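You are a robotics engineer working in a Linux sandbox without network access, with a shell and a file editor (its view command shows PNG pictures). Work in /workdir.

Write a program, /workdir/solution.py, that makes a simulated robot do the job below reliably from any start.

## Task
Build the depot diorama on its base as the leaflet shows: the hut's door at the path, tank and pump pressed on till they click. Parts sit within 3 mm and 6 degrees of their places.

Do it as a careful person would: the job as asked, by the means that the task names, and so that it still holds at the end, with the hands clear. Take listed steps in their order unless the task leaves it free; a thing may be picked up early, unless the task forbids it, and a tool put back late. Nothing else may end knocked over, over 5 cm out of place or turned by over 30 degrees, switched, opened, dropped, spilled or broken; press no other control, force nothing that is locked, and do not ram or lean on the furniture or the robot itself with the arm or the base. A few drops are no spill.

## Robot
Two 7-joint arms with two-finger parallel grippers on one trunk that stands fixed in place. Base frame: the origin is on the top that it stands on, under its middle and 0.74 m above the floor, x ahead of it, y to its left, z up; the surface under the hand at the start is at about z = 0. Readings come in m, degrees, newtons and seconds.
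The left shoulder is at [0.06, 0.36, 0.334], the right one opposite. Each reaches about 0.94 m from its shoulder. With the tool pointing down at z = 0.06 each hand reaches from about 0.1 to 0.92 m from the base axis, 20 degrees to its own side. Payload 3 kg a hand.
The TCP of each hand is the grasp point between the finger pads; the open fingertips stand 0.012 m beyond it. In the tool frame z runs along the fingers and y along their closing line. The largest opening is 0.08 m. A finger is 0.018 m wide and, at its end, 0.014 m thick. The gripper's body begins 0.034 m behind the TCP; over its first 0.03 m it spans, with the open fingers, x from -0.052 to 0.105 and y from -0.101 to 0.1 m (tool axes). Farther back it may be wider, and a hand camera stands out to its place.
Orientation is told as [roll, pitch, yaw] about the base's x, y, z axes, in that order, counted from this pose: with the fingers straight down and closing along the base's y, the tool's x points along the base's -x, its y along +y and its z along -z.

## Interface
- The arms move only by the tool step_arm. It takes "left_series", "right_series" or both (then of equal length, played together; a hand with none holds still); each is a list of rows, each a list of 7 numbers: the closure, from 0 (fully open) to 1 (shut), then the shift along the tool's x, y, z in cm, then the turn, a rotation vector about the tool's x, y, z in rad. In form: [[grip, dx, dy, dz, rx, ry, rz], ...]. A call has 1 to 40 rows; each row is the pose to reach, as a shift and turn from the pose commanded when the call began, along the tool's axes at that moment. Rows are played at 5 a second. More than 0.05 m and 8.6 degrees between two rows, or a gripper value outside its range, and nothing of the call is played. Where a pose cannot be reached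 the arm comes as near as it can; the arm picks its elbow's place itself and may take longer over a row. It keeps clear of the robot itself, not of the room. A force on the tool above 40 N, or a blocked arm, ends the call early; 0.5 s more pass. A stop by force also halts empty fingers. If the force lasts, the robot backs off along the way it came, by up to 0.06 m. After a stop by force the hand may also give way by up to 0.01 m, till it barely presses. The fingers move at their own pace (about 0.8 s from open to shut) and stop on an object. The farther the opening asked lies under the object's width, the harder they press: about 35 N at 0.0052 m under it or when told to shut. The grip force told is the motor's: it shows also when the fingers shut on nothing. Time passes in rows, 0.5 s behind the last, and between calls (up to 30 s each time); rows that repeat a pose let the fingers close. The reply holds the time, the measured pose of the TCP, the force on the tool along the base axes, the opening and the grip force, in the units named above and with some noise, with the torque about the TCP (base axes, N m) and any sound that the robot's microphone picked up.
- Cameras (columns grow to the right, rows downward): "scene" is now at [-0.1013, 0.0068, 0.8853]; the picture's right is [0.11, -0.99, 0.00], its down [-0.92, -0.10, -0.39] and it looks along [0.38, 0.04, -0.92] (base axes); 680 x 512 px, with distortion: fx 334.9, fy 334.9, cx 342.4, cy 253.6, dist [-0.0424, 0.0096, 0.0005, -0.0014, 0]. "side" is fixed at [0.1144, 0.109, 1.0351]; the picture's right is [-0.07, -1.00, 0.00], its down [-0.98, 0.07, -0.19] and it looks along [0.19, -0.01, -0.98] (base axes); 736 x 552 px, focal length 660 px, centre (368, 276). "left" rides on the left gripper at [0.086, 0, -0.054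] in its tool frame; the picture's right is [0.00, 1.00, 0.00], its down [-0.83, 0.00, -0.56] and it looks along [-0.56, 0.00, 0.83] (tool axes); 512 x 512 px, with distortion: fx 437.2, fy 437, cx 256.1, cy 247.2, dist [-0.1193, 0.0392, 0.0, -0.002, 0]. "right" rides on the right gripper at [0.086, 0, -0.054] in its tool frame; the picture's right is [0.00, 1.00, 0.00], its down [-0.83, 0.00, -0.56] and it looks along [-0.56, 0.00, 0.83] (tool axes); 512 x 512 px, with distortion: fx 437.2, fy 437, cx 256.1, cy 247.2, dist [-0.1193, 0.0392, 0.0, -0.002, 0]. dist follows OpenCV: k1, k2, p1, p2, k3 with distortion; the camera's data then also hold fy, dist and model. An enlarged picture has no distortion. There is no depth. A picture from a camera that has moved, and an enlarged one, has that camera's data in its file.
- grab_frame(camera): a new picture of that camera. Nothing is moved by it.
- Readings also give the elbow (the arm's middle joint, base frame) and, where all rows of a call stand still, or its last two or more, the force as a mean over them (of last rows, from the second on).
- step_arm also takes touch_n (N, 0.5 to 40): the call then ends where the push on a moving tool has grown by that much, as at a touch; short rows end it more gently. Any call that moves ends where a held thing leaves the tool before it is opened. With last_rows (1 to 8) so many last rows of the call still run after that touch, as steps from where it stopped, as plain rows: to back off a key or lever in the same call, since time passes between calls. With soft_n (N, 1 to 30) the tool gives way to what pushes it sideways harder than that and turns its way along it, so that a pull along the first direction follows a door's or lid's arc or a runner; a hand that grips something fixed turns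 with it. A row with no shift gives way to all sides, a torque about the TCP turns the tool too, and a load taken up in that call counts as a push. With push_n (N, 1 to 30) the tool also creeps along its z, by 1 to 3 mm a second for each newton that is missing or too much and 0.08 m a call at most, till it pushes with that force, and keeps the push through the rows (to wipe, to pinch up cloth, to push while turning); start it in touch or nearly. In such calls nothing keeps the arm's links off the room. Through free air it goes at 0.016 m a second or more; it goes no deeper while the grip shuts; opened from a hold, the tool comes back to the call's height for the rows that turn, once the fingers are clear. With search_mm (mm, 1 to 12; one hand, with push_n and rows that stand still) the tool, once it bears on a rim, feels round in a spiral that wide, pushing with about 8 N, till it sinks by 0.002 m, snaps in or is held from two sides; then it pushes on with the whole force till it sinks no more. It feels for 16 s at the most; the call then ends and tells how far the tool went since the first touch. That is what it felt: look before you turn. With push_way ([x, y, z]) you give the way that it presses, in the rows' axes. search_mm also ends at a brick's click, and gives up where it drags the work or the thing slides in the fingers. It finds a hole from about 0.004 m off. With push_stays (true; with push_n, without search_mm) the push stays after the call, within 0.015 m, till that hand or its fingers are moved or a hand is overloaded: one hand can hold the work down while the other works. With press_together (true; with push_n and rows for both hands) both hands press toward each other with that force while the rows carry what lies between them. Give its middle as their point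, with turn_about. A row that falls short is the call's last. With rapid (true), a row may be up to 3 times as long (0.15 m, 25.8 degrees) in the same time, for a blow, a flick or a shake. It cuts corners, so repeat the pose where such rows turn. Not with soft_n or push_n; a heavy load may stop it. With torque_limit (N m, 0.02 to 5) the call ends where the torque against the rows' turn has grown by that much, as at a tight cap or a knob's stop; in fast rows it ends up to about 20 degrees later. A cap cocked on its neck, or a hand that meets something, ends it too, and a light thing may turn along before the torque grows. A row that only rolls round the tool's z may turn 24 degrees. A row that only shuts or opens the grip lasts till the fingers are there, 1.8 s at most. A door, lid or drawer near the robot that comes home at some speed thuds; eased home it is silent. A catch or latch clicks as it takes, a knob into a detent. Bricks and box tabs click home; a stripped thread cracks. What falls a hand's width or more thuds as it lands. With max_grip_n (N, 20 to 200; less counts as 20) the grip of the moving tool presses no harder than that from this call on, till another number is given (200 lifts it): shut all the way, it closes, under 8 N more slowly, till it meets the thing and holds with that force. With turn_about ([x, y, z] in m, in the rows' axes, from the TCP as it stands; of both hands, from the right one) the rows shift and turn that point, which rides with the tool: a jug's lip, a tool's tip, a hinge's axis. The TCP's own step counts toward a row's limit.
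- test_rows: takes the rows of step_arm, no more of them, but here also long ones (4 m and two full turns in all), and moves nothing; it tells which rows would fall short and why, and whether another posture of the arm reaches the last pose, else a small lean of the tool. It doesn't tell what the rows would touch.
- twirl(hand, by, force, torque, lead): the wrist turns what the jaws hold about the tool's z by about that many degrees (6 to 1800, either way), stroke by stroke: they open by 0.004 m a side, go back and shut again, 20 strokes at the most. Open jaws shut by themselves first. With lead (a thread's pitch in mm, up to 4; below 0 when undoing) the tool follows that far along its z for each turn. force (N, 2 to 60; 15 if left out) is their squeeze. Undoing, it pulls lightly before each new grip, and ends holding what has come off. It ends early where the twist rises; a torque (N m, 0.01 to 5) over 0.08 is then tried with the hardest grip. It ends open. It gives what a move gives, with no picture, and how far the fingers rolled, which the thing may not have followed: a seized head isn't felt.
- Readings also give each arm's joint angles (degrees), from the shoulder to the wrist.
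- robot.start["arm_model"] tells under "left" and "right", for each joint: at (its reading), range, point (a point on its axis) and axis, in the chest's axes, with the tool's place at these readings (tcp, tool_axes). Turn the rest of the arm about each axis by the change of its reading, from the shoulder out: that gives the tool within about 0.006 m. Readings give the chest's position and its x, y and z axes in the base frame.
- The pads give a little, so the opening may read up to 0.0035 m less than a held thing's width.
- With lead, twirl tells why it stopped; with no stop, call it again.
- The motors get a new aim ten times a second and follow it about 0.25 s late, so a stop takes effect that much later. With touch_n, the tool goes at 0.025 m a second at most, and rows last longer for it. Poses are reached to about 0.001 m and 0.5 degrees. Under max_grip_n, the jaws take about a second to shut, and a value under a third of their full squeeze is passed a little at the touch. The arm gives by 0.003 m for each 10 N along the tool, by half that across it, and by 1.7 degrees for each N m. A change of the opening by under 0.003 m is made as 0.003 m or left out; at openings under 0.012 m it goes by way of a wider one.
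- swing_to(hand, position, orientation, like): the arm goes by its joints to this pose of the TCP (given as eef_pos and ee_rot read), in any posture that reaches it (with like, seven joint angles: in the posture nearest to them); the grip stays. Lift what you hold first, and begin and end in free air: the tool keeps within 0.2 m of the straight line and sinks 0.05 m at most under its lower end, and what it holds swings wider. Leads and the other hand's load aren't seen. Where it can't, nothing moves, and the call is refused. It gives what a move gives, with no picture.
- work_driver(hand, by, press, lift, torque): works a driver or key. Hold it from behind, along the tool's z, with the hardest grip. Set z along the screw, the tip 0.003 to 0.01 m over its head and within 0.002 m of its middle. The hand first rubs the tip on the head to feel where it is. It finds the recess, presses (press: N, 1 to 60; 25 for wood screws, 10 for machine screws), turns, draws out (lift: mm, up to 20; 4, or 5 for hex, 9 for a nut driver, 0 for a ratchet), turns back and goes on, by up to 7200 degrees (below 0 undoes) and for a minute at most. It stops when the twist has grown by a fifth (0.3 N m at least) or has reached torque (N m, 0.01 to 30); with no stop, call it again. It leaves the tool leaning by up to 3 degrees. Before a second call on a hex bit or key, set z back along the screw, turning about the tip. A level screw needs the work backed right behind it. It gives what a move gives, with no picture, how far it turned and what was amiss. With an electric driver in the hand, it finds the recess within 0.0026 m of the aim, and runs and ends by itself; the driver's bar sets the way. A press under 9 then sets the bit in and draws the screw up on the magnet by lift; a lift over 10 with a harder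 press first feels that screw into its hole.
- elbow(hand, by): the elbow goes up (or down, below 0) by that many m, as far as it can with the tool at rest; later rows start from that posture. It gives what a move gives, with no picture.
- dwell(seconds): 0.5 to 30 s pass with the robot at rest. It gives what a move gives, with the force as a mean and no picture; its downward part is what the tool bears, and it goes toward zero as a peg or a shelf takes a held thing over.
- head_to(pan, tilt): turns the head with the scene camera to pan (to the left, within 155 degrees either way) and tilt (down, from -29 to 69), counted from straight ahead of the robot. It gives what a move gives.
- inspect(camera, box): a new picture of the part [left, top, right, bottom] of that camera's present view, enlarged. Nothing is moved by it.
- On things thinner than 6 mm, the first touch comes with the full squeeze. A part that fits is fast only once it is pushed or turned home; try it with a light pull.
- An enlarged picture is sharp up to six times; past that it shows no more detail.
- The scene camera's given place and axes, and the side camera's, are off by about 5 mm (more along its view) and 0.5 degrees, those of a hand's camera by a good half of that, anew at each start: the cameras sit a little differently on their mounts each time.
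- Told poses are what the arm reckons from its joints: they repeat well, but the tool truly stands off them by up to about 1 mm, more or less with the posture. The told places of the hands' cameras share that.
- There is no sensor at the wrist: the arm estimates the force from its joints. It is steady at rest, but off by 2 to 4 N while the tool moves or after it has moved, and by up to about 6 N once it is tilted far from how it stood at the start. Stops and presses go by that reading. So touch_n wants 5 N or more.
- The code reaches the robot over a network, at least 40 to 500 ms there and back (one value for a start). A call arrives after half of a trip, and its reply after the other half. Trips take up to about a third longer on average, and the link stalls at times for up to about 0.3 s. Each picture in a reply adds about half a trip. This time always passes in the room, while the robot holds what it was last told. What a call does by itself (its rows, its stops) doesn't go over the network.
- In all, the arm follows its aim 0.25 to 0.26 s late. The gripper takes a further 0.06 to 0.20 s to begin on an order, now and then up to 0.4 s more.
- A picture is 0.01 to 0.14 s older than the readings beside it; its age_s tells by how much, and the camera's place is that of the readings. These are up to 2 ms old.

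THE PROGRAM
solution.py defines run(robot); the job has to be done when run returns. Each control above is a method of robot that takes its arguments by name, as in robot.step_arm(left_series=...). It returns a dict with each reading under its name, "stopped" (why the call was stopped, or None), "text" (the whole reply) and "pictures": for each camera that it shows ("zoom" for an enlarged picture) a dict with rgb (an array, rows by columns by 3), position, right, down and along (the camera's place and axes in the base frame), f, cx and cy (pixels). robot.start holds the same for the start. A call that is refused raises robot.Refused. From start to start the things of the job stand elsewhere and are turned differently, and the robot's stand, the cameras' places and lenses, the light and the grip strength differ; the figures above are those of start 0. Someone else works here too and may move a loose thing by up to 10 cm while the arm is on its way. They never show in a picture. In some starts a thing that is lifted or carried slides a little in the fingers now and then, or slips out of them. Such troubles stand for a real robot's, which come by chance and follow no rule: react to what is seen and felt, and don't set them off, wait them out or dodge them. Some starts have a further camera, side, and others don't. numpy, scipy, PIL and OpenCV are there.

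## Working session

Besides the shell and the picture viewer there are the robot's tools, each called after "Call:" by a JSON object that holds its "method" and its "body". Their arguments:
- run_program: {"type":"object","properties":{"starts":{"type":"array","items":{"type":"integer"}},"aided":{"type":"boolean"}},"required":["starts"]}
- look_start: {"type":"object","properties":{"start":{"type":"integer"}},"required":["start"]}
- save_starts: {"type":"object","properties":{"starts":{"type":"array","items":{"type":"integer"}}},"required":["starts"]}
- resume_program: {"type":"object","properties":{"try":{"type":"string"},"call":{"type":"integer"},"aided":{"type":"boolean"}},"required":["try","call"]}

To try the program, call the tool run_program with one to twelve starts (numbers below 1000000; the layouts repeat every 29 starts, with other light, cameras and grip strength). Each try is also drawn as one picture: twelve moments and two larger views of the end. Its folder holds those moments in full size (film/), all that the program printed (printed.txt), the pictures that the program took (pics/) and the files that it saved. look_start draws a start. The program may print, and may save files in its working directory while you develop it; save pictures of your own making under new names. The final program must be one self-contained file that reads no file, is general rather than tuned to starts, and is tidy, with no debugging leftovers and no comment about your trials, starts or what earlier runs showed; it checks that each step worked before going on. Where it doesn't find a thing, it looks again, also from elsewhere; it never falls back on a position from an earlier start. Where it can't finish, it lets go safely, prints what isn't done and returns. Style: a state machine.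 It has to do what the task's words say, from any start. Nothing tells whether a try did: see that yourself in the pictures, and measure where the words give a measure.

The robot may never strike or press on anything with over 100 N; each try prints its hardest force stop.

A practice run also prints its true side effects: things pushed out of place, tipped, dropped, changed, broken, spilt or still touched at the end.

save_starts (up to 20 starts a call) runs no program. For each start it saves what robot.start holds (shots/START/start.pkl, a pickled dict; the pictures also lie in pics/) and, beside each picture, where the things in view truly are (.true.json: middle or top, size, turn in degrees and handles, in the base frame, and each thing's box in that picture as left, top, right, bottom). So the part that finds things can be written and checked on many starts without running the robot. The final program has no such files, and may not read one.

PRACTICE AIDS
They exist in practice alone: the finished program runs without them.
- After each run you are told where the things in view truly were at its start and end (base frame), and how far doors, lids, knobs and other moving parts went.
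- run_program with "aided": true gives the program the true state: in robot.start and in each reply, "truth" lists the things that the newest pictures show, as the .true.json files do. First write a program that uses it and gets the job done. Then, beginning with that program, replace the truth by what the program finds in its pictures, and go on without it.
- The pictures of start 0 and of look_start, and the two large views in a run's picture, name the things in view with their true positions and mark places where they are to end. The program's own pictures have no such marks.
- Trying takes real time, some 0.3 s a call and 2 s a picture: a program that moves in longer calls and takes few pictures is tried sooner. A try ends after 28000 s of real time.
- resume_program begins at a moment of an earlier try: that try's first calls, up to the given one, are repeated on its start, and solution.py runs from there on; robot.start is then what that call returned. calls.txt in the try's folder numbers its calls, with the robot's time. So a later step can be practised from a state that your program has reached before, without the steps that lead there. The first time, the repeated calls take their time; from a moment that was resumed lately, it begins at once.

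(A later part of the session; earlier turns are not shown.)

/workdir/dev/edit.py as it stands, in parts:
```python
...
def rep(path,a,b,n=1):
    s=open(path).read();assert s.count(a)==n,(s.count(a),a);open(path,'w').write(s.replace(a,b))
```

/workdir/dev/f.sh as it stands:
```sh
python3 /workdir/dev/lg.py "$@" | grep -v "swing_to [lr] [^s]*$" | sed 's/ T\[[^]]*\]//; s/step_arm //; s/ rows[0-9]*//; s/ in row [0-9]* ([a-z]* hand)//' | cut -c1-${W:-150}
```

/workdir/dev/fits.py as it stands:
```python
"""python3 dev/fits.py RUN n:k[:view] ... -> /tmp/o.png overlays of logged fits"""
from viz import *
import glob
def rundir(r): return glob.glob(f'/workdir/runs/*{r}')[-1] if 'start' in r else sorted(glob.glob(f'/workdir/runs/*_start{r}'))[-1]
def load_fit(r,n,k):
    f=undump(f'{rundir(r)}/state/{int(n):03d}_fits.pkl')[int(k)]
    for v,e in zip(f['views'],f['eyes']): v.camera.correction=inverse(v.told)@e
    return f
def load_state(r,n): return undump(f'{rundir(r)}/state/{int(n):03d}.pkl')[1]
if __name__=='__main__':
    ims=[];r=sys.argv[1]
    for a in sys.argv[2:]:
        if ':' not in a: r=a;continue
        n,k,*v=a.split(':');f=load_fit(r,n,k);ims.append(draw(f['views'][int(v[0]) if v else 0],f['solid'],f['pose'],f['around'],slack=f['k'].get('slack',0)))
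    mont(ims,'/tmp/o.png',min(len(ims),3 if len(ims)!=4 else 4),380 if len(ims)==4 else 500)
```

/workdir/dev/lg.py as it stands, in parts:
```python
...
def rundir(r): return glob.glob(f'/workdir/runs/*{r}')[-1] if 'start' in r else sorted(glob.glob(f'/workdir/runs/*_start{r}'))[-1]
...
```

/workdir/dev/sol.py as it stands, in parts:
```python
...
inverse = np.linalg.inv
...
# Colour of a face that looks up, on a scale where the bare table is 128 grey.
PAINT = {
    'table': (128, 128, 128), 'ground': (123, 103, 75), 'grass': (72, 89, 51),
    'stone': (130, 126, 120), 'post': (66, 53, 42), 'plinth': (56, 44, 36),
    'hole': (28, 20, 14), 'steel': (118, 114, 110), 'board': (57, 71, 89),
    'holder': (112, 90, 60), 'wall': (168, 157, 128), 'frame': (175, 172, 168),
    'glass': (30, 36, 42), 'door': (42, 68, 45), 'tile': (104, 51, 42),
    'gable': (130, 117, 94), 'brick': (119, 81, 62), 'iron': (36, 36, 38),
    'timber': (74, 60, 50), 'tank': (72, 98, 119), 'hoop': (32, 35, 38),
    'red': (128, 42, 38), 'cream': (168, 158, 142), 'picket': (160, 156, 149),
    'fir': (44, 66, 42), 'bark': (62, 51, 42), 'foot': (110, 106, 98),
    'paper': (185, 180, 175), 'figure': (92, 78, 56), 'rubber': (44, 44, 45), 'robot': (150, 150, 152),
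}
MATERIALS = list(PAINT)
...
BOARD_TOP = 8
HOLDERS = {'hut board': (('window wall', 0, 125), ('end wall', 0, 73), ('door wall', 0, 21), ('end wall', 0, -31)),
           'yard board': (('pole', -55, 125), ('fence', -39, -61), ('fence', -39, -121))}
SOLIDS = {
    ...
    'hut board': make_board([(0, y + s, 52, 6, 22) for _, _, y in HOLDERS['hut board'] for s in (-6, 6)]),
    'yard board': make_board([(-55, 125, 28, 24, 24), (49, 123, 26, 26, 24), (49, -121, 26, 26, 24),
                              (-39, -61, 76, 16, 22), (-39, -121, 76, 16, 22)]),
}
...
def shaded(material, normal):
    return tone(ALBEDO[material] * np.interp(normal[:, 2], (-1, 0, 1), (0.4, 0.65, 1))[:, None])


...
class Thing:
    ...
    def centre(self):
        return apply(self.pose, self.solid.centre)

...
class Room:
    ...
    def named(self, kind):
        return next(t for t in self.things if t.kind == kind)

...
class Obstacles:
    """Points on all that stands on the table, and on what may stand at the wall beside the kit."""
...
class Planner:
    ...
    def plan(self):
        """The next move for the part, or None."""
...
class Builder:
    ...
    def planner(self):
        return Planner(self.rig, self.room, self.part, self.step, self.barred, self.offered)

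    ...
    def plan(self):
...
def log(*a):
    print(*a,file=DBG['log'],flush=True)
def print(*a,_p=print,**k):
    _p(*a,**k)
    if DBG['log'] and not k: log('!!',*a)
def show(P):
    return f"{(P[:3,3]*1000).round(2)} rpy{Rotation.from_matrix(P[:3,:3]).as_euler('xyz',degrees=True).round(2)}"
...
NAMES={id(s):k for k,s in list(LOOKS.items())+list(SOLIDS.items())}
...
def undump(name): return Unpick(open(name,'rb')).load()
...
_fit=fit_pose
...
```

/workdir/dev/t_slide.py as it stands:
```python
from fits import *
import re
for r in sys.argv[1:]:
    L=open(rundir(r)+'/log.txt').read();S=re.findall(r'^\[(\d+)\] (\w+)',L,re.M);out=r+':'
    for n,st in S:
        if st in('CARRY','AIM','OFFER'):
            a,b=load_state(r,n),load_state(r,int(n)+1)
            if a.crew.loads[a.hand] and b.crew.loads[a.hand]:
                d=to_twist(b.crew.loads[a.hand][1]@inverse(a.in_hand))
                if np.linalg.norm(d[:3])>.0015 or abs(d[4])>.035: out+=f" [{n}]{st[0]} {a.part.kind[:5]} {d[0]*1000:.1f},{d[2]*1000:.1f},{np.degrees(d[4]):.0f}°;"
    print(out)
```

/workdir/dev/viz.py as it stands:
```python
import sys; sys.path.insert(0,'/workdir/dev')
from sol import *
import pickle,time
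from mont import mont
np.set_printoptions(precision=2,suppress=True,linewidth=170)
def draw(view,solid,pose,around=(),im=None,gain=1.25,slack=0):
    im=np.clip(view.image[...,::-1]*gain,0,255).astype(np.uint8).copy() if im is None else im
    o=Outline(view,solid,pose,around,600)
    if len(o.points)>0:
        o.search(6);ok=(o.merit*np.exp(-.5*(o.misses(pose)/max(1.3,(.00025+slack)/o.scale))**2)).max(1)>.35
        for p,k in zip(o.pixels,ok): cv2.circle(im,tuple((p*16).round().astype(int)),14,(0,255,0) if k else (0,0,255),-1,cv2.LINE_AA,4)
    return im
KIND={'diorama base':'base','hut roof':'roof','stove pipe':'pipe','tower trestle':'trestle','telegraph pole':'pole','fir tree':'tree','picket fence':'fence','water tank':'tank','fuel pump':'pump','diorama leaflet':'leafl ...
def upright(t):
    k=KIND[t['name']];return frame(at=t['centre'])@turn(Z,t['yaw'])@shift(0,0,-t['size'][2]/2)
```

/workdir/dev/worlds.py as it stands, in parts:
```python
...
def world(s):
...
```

```bash
cd /workdir && for s in 11 13 14; do python3 dev/lg.py $s | cut -c1-260 | grep '!\|S \|PRESS\|REST\| R\['; done; python3 dev/lg.py 12 | cut -c1-200
```

```text
[37] t=249 LOCATE: l3.6/15/15 R[41] R[41] R[41] S sf-0.3  [0.4 0.1 0.6] 
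[102] t=584 LOCATE: r0.2/1/0 S ![108]the tree does not go in. sf15.7 S sf2.5  [1.3 1. 0.3] unfelt
[116] t=661 LOCATE: l4.3/45/45 S sf0.3  [0. 0.2 0.4] 
[126] t=715 LOCATE: ![127]no grip on the fence has room. l3.3/45/45 ![130]no grip on the fence has room. l3.3/45/45 ![133]no grip on the fence has room. l3.3/45/45 ![136]no grip on the fence has room. l3.3/45/45 ![139]no grip on the fence has room. l3.3/45/45 
[161] t=812 LOCATE: ![162]no grip on the fence has room. r0.9/1/1 ![165]no grip on the fence has room. r0.9/1/1 ![168]no grip on the fence has room. r0.9/1/1 ![171]no grip on the fence has room. r0.9/1/1 ![174]no grip on the fence has room. r0.9/1/1 ![177]no g
[189] t=902 FINISH: ![189]fence.
[4] t=37 LOCATE: l2.3/1/0 S sf0.4  [0.2 -0.3 0.1] 
[24] t=137 LOCATE: l1.5/22/23 S ![30]the end wall does not go in. sf43.1 S sf25.7 ![35]the end wall is not in its seat. S sf3.8  [0.2 0. 0.4] unfelt
[43] t=240 LOCATE: l4.3/15/15 R[47] R[47] R[47] sf0.1  [0.3 -0.2 0.2] 
[63] t=345 LOCATE: r2.5/0/0 ![65]the trestle has been moved. r2.6/1/0 REST[72] r7.9/20/67 S sf8.1 ![81]the pipe does not sit right.  [0. 0. 0.] unfelt ![84]no grip on the pipe has room. r2.5/20/64 ![87]no grip on the pipe has room. r2.5/20/64 ![90]no grip on t
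[149] t=731 LOCATE: r6.1/22/23 S sf0.6  [0. 0.6 0.4] 
[169] t=848 LOCATE: ![170]no grip on the pipe has room. l1.5/45/45 ![173]no grip on the pipe has room. l1.5/45/45 ![176]no grip on the pipe has room. l1.5/45/45 ![179]no grip on the pipe has room. l1.5/45/45 ![182]no grip on the pipe has room. l1.5/45/45 ![185
[197] t=908 FINISH: ![197]pipe.
[4] t=38 LOCATE: l0.2/0/0 S sf-0.8  [0.4 0.1 0.8] 
[14] t=95 LOCATE: r1.3/8/7 S sf-0.6  [0.6 -0.3 0.8] 
[44] t=236 LOCATE: r0.6/0/0 ![46]the roof has been moved. r0.5/0/0 sf-0.1  [0.8 0.8 0.2] 
[83] t=408 LOCATE: l0.2/0/0 S ![89]the tank does not go in. sf11.2 sf-0.0  [0.8 -0.1 0.5] 
[112] t=564 LOCATE: l0.4/0/0 S ![118]the tree does not go in. sf13.7 sf-0.4  [0.6 0.4 0.6] 
[159] t=804 FINISH: ![159]!! The diorama is built.

[4] t=57 LOCATE: ![4]the window wall is not where it was seen. l1.2/15/15 sf1.2  [0.2 -0.1 0.5] 
[16] t=156 LOCATE: l0.7/1/0 sf-0.2  [0.1 0. 1.] 
[26] t=205 LOCATE: l2.8/8/7 sf0.1  [0.2 0.1 0.1] 
[36] t=261 LOCATE: l0.9/15/15 sf0.0  [0.2 -0.1 0.2] 
[46] t=312 LOCATE: ![46]the roof is not where it was seen. ![48]the roof is nowhere to be seen. ![50]the roof is nowhere to be seen. ![52]the roof is nowhere to be seen. ![54]the roof is nowhere to be
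[63] t=1084 LOCATE: l3.4/30/30 sf-0.3  [0.5 -0.1 0.8] 
[73] t=1146 LOCATE: l4.2/45/44 sf0.9  [0.4 -0.3 0.4] 
[83] t=1206 LOCATE: ![84]no grip on the pump has room. l1.7/45/45 ![87]no grip on the pump has room. l1.7/45/45 ![90]no grip on the pump has room. l1.7/45/45 ![93]no grip on the pump has room. l1.7/45
[108] t=1232 LOCATE: l8.6/60/60 ![113]the base is not where it was. ![116]the base is not where it was. ![119]the base is not where it was. ![122]the base is not where it was. ![125]the base is not wh
[143] t=1354 tree: ![143]roof, pipe, pump, tree, pole, fence, fence.
```

```bash
cd /workdir && cp dev/sol.py /tmp/sol_old.py && cat > dev/tmp0.py <<'EOF'
from edit import *
import re
B='/workdir/src/b_shapes.py';C='/workdir/src/c_vision.py';G='/workdir/src/g_room.py'
s=open(B).read();a=s.index("PAINT = {");b=s.index("}\n",a)
open(B,'w').write(s[:a]+'''PAINT = {
    'table': (128, 128, 128), 'ground': (114, 96, 70), 'grass': (68, 83, 49),
    'stone': (114, 110, 104), 'post': (56, 45, 33), 'plinth': (50, 39, 31),
    'hole': (21, 13, 8), 'steel': (116, 113, 111), 'board': (57, 71, 89),
    'holder': (96, 77, 50), 'wall': (142, 132, 104), 'frame': (160, 157, 153),
    'glass': (35, 40, 43), 'door': (42, 63, 42), 'tile': (96, 47, 38),
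    'gable': (130, 118, 89), 'brick': (94, 62, 46), 'iron': (33, 33, 34),
    'timber': (69, 55, 41), 'tank': (71, 99, 120), 'hoop': (46, 48, 52),
    'red': (118, 42, 38), 'cream': (166, 158, 144), 'picket': (146, 142, 135),
    'fir': (33, 49, 29), 'bark': (53, 44, 36), 'foot': (90, 86, 78),
    'paper': (180, 175, 170), 'figure': (86, 73, 52), 'rubber': (44, 44, 45), 'robot': (150, 150, 152),
'''+s[b:])
rep(C,"(0.4, 0.65, 1)","(0.4, 0.7, 1)")
rep(B,"(('window wall', 0, 125), ('end wall', 0, 73), ('door wall', 0, 21), ('end wall', 0, -31))","(('window wall', 0, 126), ('end wall', 0, 74), ('door wall', 0, 22), ('end wall', 0, -30))")
rep(B,"(('pole', -55, 125), ('fence', -39, -61), ('fence', -39, -121))","(('pole', -52, 122), ('fence', -38, -62), ('fence', -38, -122))")
rep(B,"(-55, 125, 28, 24, 24), (49, 123, 26, 26, 24), (49, -121, 26, 26, 24)","(-52, 122, 30, 26, 24), (48, 116, 26, 26, 22), (52, -122, 26, 26, 22)")
rep(B,"(-39, -61, 76, 16, 22), (-39, -121, 76, 16, 22)","(-38, -62, 76, 16, 20), (-38, -122, 76, 16, 20)")
EOF
python3 dev/tmp0.py; cat > dev/t_q.py <<'EOF'
"""quality of logged true fits (state GRASP reached / seated), refitted with the present code"""
from fits import *
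import re,sol
Q=collections.defaultdict(list)
for r in sys.argv[1:]:
    L=open(rundir(r)+'/log.txt').read();S=re.findall(r'^\[(\d+)\] (\w+) (.*) call',L,re.M)
    for (n,st,kind),nx in zip(S,S[1:]):
        if (st,nx[1]) in(('REACH','GRASP'),('CHECK','CHOOSE'),('AIM','INSERT')):
            fs=undump(f'{rundir(r)}/state/{int(n):03d}_fits.pkl')
            for f in [f for f in fs if NAMES.get(id(f['solid']))==kind][:1]:
                for v,e in zip(f['views'],f['eyes']): v.camera.correction=inverse(v.told)@e
                g=sol._fit(f['solid'],f['start'],f['views'],f['around'],f['reach'],f['prior'],f['anchor'],**f['k']);Q[kind[-4:],st[0]].append((g.quality,f'{r}/{n}'))
for k in sorted({k for k,_ in Q}):
    print(k,*[f"| {st} {np.median([q for q,_ in Q[k,st]]):.2f} min {min(Q[k,st])[0]:.2f} {min(Q[k,st])[1]}" for st in 'RAC' if Q[k,st]])
EOF
python3 dev/t_q.py 3 0 1 5 7 11 13 14; python3 dev/build.py; echo; python3 dev/t_q.py 3 0 1 5 7 11 13 14;  python3 dev/lg.py 13 | sed -n 3p
```

```text
base | R 0.93 min 0.93 11/3
ence | R 0.75 min 0.59 0/140 | A 0.82 min 0.42 5/143 | C 0.82 min 0.72 5/146
pipe | R 0.88 min 0.46 3/67 | A 0.57 min 0.35 14/68 | C 0.75 min 0.62 3/73
pole | R 0.70 min 0.65 13/141 | A 0.77 min 0.69 1/118 | C 0.71 min 0.66 14/134
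pump | R 0.76 min 0.64 14/104 | A 0.69 min 0.57 3/106 | C 0.77 min 0.72 0/106
roof | R 0.95 min 0.76 3/46 | A 0.87 min 0.63 0/49 | C 0.92 min 0.85 14/56
stle | R 0.80 min 0.74 13/69 | A 0.71 min 0.60 3/80 | C 0.66 min 0.63 14/81
tank | R 0.67 min 0.63 7/98 | A 0.81 min 0.79 13/114 | C 0.73 min 0.69 7/104
tree | R 0.78 min 0.69 0/110 | A 0.66 min 0.62 7/126 | C 0.65 min 0.57 7/129
wall | R 0.96 min 0.63 14/36 | A 0.81 min 0.55 14/19 | C 0.93 min 0.79 7/22

base | R 0.94 min 0.94 11/3
ence | R 0.79 min 0.63 0/140 | A 0.84 min 0.45 5/143 | C 0.84 min 0.76 5/146
pipe | R 0.90 min 0.46 3/67 | A 0.59 min 0.42 14/68 | C 0.76 min 0.61 3/73
pole | R 0.73 min 0.67 13/141 | A 0.80 min 0.72 14/131 | C 0.74 min 0.68 14/134
pump | R 0.79 min 0.65 14/104 | A 0.71 min 0.58 3/106 | C 0.80 min 0.73 0/106
roof | R 0.94 min 0.75 3/46 | A 0.91 min 0.67 0/49 | C 0.94 min 0.87 3/52
stle | R 0.78 min 0.73 13/69 | A 0.72 min 0.65 3/80 | C 0.69 min 0.65 14/81
tank | R 0.59 min 0.54 7/98 | A 0.82 min 0.79 13/114 | C 0.66 min 0.63 7/104
tree | R 0.76 min 0.69 0/110 | A 0.68 min 0.64 14/121 | C 0.69 min 0.59 7/129
wall | R 0.93 min 0.71 7/16 | A 0.82 min 0.61 14/19 | C 0.94 min 0.81 7/22
[14] t=94 LOCATE: l2.4/30/30 sf5.9  [0.4 -0.1 0.5] unfelt
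```

```bash
cd /workdir && dev/f.sh 13 17-20 | grep -v "^ fit#\([4-9]\|1.\) fitted\|inspect" | cut -c1-110; rm -f /tmp/o.png; python3 dev/fits.py 13 18:0 14 19:0 5 143:0 7 98:1
```

```text
[17] GRASP end wall call=47 t=104 cpu=41
 48 l [218.01 591.26 95.67] F[-0.4 0.2 0.7] o17.1 
 49 {'touch_n': 7} l [221.82 570.06 58.66] F[-0.6 -0.2 -1.2] o17.1 
 50 l [221.82 570.06 58.66] F[-0.6 0. -1.] o4.9 
 51 {'touch_n': 25} l [221.72 569.96 94.06] F[-0.3 -0.1 -0.8] o3.5 
[18] CARRY end wall call=51 t=113 cpu=41
 fit#0 fitted end wall q=0.79 n=97 d=[0.37 -1.8 -0.72] [-0.46 -0.29 -0.22]
 fit#1 fitted end wall q=0.91 n=95 d=[0.44 -0.89 -8.88] [0.15 -0.3 -0.24]
 move seat left cost 0.5 lean 30/30 w5.1 open17 grip [2.32 -0.05 59.92] rpy[-179.91 -30.25 -180.]
[19] AIM end wall call=56 t=119 cpu=41
 fit#0 fitted end wall q=0.84 n=95 d=[-0.16 -0.12 -0.14] [-0.03 -0.1 -0.18]
 fit#1 fitted end wall q=0.87 n=127 d=[-2.62 -0.37 -2.22] [-0.12 -6.37 -0.71]
 fit#2 fitted end wall q=0.84 n=101 d=[-4.72 -0.35 -0.76] [-0.13 -0.06 -0.49]
 fit#3 fitted end wall q=0.87 n=129 d=[2.4 -0.28 -3.98] [-0.13 -6.38 -0.69]
 fit#7 follow base q=0.90 n=397 d=[-0.25 -0.22 -0.33] [0.06 0.02 0.07]
 58 l [339.12 409.23 135.65] F[0.2 -1.3 -0.4] o3.5 
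 fit#15 follow base q=0.89 n=516 d=[0.21 -0.18 0.34] [-0.05 0.1 -0.04]
 61 l [340.12 409.24 130.31] F[0.4 -1.6 -0.9] o3.5 
[20] INSERT end wall call=61 t=124 cpu=42
 62 {'touch_n': 6} l [339.92 409.44 120.51] F[0.3 -1. -1.2] o3.5 
 63 {'touch_n': 10} l [339.72 409.34 89.61] F[-0.5 -0.5 -0.7] o3.8 stopped: touch 
 64 {'push_n': 12} l [339.72 409.44 89.51] F[-6.3 -1.8 11.1] o3.8 
 65 l [339.72 409.34 89.51] F[-5.2 0.3 4.6] o3.8 
 shortfall 5.9
```

View /tmp/o.png

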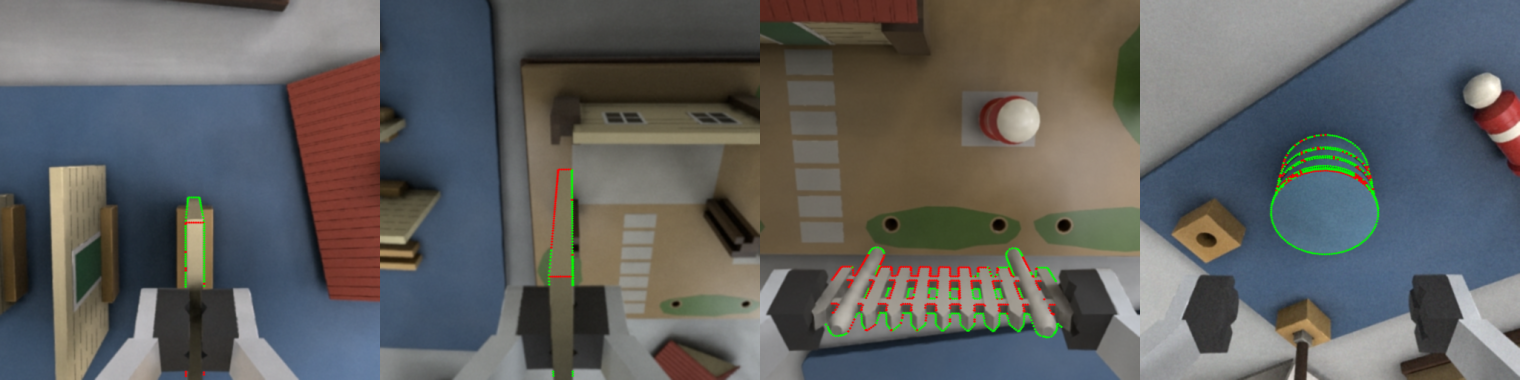

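```bash
cd /workdir
W=110 dev/f.sh 14 88-89 92-93 | grep -v "^ fit#.* fitted.*xx\|inspect" | awk '!/fitted/ || (c++%7==0)'; W=120 dev/f.sh 13 77-81 | grep -v inspect | awk '!/fitted/ || (c++%5==0)'; W=120 dev/f.sh 12 46 111 113 | grep -v "fitted"; dev/f.sh 11 4 5
```

```text
[88] AIM tank call=277 t=439 cpu=57
 fit#0 fitted tank q=0.81 n=419 d=[-0.2 -0.17 0.32] [0.35 0.02 1.81]
 fit#7 follow base q=0.84 n=149 d=[-0.75 1.95 1.96] [-0.15 -0.04 -0.26]
 fit#8 follow trestle q=0.57 n=239 d=[0.04 0.15 -0.24] [0.02 0.01 0.05]
 279 l [438.64 112.91 139.41] F[0.4 1.2 0.4] o45.2 
 fit#9 fitted tank q=0.81 n=842 d=[-0.18 -0.22 0.37] [0.34 -0.03 1.58]
 fit#16 follow base q=0.82 n=207 d=[0.07 0.11 0.06] [-0.13 -0.01 -0.02]
 fit#17 follow trestle q=0.63 n=434 d=[-0.04 -0.06 -0.34] [0.07 0.08 -0.2]
 282 l [438.65 113.59 133.97] F[-0.3 0.8 0.5] o45.0 
[89] INSERT tank call=282 t=444 cpu=59
 283 {'touch_n': 6} l [439.75 112.79 130.97] F[0.4 0.3 0.7] o45.0 stopped: touch 
 284 {'push_n': 12, 'search_mm': 2} l [438.55 114.09 131.27] F[2.8 0. 8.9] o45.0 {'the left tool went since th
 285 l [438.45 114.09 131.37] F[1.7 0.4 4.1] o45.0 
!! Could not ease it in and push it home: the tank does not go in.
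 shortfall 11.2
[92] AIM tank call=290 t=474 cpu=60
 fit#0 fitted tank q=0.84 n=409 d=[0.07 0.03 0.12] [-0.08 0.06 0.5]
 fit#7 follow base q=0.67 n=287 d=[-0.03 -2.46 -0.52] [0.24 -0.01 0.17]
 fit#8 follow trestle q=0.55 n=237 d=[-0.87 -0.5 0.16] [0.04 -0.04 0.58]
 292 l [434.55 108.57 138.38] F[0. -0.7 0.6] o45.0 
 293 l [434.15 109.77 138.27] F[-0.5 0.4 0.7] o45.0 
 294 l [434.05 108.87 137.78] F[0. -0.3 -0.9] o45.0 
 fit#9 fitted tank q=0.80 n=830 d=[0.11 0.05 0.05] [-0.03 0.09 0.32]
 fit#16 follow base q=0.71 n=473 d=[-0.06 -0.01 0.49] [0.03 -0.07 0.02]
 fit#17 follow trestle q=0.62 n=412 d=[0.14 0.24 0.23] [0.07 -0.05 -0.02]
 297 l [433.95 109.28 134.14] F[-0.6 0.1 0.] o45.0 
[93] INSERT tank call=297 t=482 cpu=62
 298 {'touch_n': 6} l [434.25 109.08 125.54] F[0. 0.1 0.1] o45.0 
 299 {'touch_n': 10} l [433.65 108.38 121.44] F[0. 0.7 0.5] o45.0 stopped: touch 
 300 {'push_n': 30} l [435.15 108.28 120.04] F[-8.6 3.9 29.7] o45.0 {'heard': 'snap'}
 301 l [434.85 108.48 120.04] F[-1.8 1.3 9.8] o44.8 
 shortfall -0.0
[77] CARRY pipe call=242 t=420 cpu=61
 fit#0 fitted pipe q=0.82 n=56 d=[0.71 -0.38 0.08] [-3.58 1.2 -2.85]
 fit#5 fitted pipe q=0.82 n=62 d=[1.34 1.68 -1.46] [-11.26 3.64 -0.97]
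 move seat right cost 2.5 lean 20/64 w16.7 open36 grip [7.85 -0.1 37.44] rpy[173.78 -63.55 -174.9]
[78] AIM pipe call=248 t=430 cpu=61
 fit#3 fitted pipe q=0.50 n=67 d=[0.77 -1.92 -8.14] [-0.66 2.62 0.97]
 fit#8 fitted pipe q=0.46 n=68 d=[-2.69 1. -0.69] [10.4 13.72 -2.45]
 fit#13 fitted pipe q=0.21 n=69 d=[3.1 -4.01 -5.14] [-6.72 -5.48 -1.14]
 fit#14 follow base q=0.85 n=258 d=[-0.85 0.9 0.25] [0.01 0.05 0.11]
 fit#15 follow roof q=0.89 n=129 d=[-0. -0. 0.22] [0.07 -0. -0.03]
 250 r [341.56 352.62 167.73] F[-3.8 2.5 -0.9] o13.9 
 fit#20 fitted pipe q=0.51 n=229 d=[1.69 -5.16 -1.41] [-4.65 3.23 -1.49]
 fit#25 fitted pipe q=0.60 n=200 d=[3.14 -3.01 -4.69] [-0.36 -4.72 0.83]
 fit#30 follow base q=0.86 n=268 d=[0.29 -0.27 0.13] [-0.1 -0.01 -0.09]
 fit#31 follow roof q=0.82 n=256 d=[-0.04 0.06 0.14] [0.05 0.02 0.11]
 253 r [341.89 351.58 167.37] F[-3.1 0.9 -1.5] o13.9 
 254 r [341.9 351.58 167.07] F[-4.4 1.5 -0.9] o13.9 
[79] INSERT pipe call=254 t=436 cpu=63
 255 {'touch_n': 6} r [341.6 351.88 159.87] F[-4.7 1.9 3.9] o13.9 
 256 {'push_n': 12, 'search_mm': 2} r [341.8 352.88 159.07] F[-5.4 2. 7.5] o13.9 {'the right tool went since the first t
 257 r [342.1 352.58 159.07] F[-5.9 1.2 3.] o13.9 
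 258 {'touch_n': 10} r [342.4 352.08 159.07] F[-5.6 0.9 -0.6] o13.9 stopped: touch 
 259 {'push_n': 12} r [342.29 352.28 158.97] F[-5.3 3.1 10.9] o13.9 
 260 r [342.49 352.38 159.07] F[-6.3 2.4 7.] o13.9 
 shortfall 8.1
[80] RELEASE pipe call=260 t=460 cpu=63
 fit#0 fitted pipe q=0.61 n=61 d=[-0.62 0.47 -0.04] [-0.76 1.63 -0.58]
 fit#5 fitted pipe q=0.64 n=68 d=[-1.08 0.49 -2.02] [0.04 3.27 -0.83]
 fit#7 follow base q=0.89 n=214 d=[-0.04 -0.2 0.19] [0.09 -0.01 -0.03]
 fit#8 follow roof q=0.88 n=156 d=[1.04 -0.19 0.06] [-0. 0.01 -0.03]
 262 r [343.02 352.25 158.93] F[-5.4 1.3 -1.9] o28.7 
 263 r [366.63 304.25 184.42] F[-4.7 1.5 -3.] o28.7 
 on seat [1.7 -1.34 7.38]mm [-3.39 -5.31 29.49]deg [0.8 7.3 6.2] False
[81] CHECK pipe call=263 t=466 cpu=63
 fit#0 follow base q=0.83 n=289 d=[0.1 0.52 0.22] [0.06 -0.01 0.15]
 fit#1 follow roof q=0.95 n=236 d=[0.02 -0.58 0.01] [0.02 0.01 -0.13]
 fit#2 seated pipe q=0.00 n=63 d=[0.03 -0.01 -0.02] [0.02 -0.01 0.01]
 fit#3 seated pipe q=0.00 n=72 d=[0.04 0.03 0.19] [-0.01 0.02 0.]
 fit#4 review base q=0.83 n=162 d=[0.04 -1.82 -0.83] [-0.12 0.03 -0.09]
 fit#5 review hut board q=0.76 n=600 d=[4.52 10.62 -1.47] [-0.04 0.06 -0.35]
 fit#6 review leaflet q=0.60 n=275 d=[-1.5 2.26 -0.05] [0.01 0.06 0.29]
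 fit#7 follow base q=0.84 n=283 d=[-0.04 -1.74 -0.79] [-0.13 0.03 -0.09]
 fit#8 follow roof q=0.90 n=281 d=[-0.67 0.05 0.09] [0. -0.01 0.07]
 fit#9 seated pipe q=0.00 n=52 d=[-0.03 0.02 0.] [-0. 0. -0.]
 fit#10 seated pipe q=0.00 n=59 d=[-0.08 0.06 0.23] [-0.01 -0. -0.]
!! Could not see that it sits in its place: the pipe does not sit right.
 on seat [-0.02 -0.03 0.]mm [-0.01 0. 30.]deg [0. 0. 0.] False
[46] LOCATE call=150 t=312 cpu=70
 fit#0 review roof q=0.20 n=401 d=[-2.32 -4.83 0.24] [8.59 -2.19 1.27]
 fit#1 review pipe q=0.92 n=60 d=[-1.48 -0.23 0.52] [0.19 0.31 0.49]
!! Could not see the part and the base from near by: the roof is not where it was seen.
[111] GRASP tree call=583 t=1260 cpu=337
 584 l [429.01 226.68 64.91] F[1.6 0.8 1.] o57.1 
 585 {'touch_n': 7} l [432.11 262.87 43.41] F[3.4 -0.4 0.7] o57.1 
 586 l [432.01 262.67 44.01] F[2.9 0.1 0.1] o8.5 
 587 {'touch_n': 25} l [432.41 262.57 79.21] F[1.9 -0.4 0.6] o8.5 
[113] AIM tree call=594 t=1284 cpu=338
 fit#7 follow base q=0.56 n=158 d=[-1.25 -0.71 0.43] [0.12 0.06 -0.02]
 596 l [128.65 553.5 74.41] F[-0.3 -0.1 0.5] o8.5 
 598 inspect {'camera': 'left', 'box': [150, 187, 362, 399]} {'2.37 times; it has an f, cx and cy of its own': ''}
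 fit#15 follow base q=0.44 n=213 d=[0.33 0.35 0.02] [-0.07 0.2 0.07]
!! Could not line it up with its seat: the base is not where it was.
[4] GRASP base call=26 t=94 cpu=78
 27 r [284.22 310.31 101.63] F[0.4 0.3 -0.4] o26.2 
 28 {'touch_n': 7} r [279.32 309.51 58.33] F[1.3 -0.4 -0.7] o26.2 
 29 r [279.32 309.71 58.53] F[1.8 0.4 -0.7] o14.1 
[5] SLIDE base call=29 t=100 cpu=78
 30 {'touch_n': 20} r [301.57 330.86 56.23] F[-6.1 -6. 0.4] o16.6 
 31 r [301.67 330.86 56.33] F[-0.3 0. 0.6] o25.6 
 32 r [311.78 335.56 118.73] F[0. 1.2 -0.6] o25.6 
```

```bash
cd /workdir
cat > dev/tmp.py <<'EOF'
from fits import *
b=load_state('12',84);p=b.part;print(show(p.pose),p.blur,len(b.room.heaps))
O=Obstacles(b.room,(p,));h=b.room.heaps;print('heaps near',(np.linalg.norm(h[:,:2]-p.centre[:2],axis=1)<.15).sum())
for t in b.room.things: 
    if t.local is not None and np.linalg.norm(t.centre-p.centre)<.25 or t.kind in('roof','leaflet'): print(t.kind,t.seen,t.local is not None and show(t.pose))
b.room.heaps=h[:0];m=b.planner().plan();print(m and m.cost)
from worlds import world
rig,room=world(12);print(show(room.named('pump').pose))
EOF
python3 dev/tmp.py 2>&1 | grep -v -i "gimbal\|return f"; W=100 dev/f.sh 12 48 | grep "roof" | head -8; rm -f /tmp/o.png; python3 dev/fits.py 12 46:0 113:15 13 78:0 14 88:8
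```

```text
[135.99 258.25  10.01] rpy[-52.88  87.3  164.37] 0.002781611449203644 10371
heaps near 0
yard board True [346.65 302.99  -0.42] rpy[ -0.01   0.07 -85.71]
leaflet True [598.98 609.8   -0.  ] rpy[  0.     0.   -85.44]
roof False [274.32  83.6   42.32] rpy[123.44   3.9    2.47]
pump True [135.99 258.25  10.01] rpy[-52.88  87.3  164.37]
pipe True [219.71 126.64   7.55] rpy[-32.41  88.74 -12.94]
fence True [281.44 337.     7.92] rpy[ -0.14  -0.38 -85.54]
fence True [221.32 332.73   7.87] rpy[ -0.1    0.27 -85.81]
None
[130.7  222.91  10.38] rpy[-180.   89.  -52.]
[48] LOCATE roof call=154 t=320 cpu=72
!! Could not see the part and the base from near by: the roof is nowhere to be seen.
```

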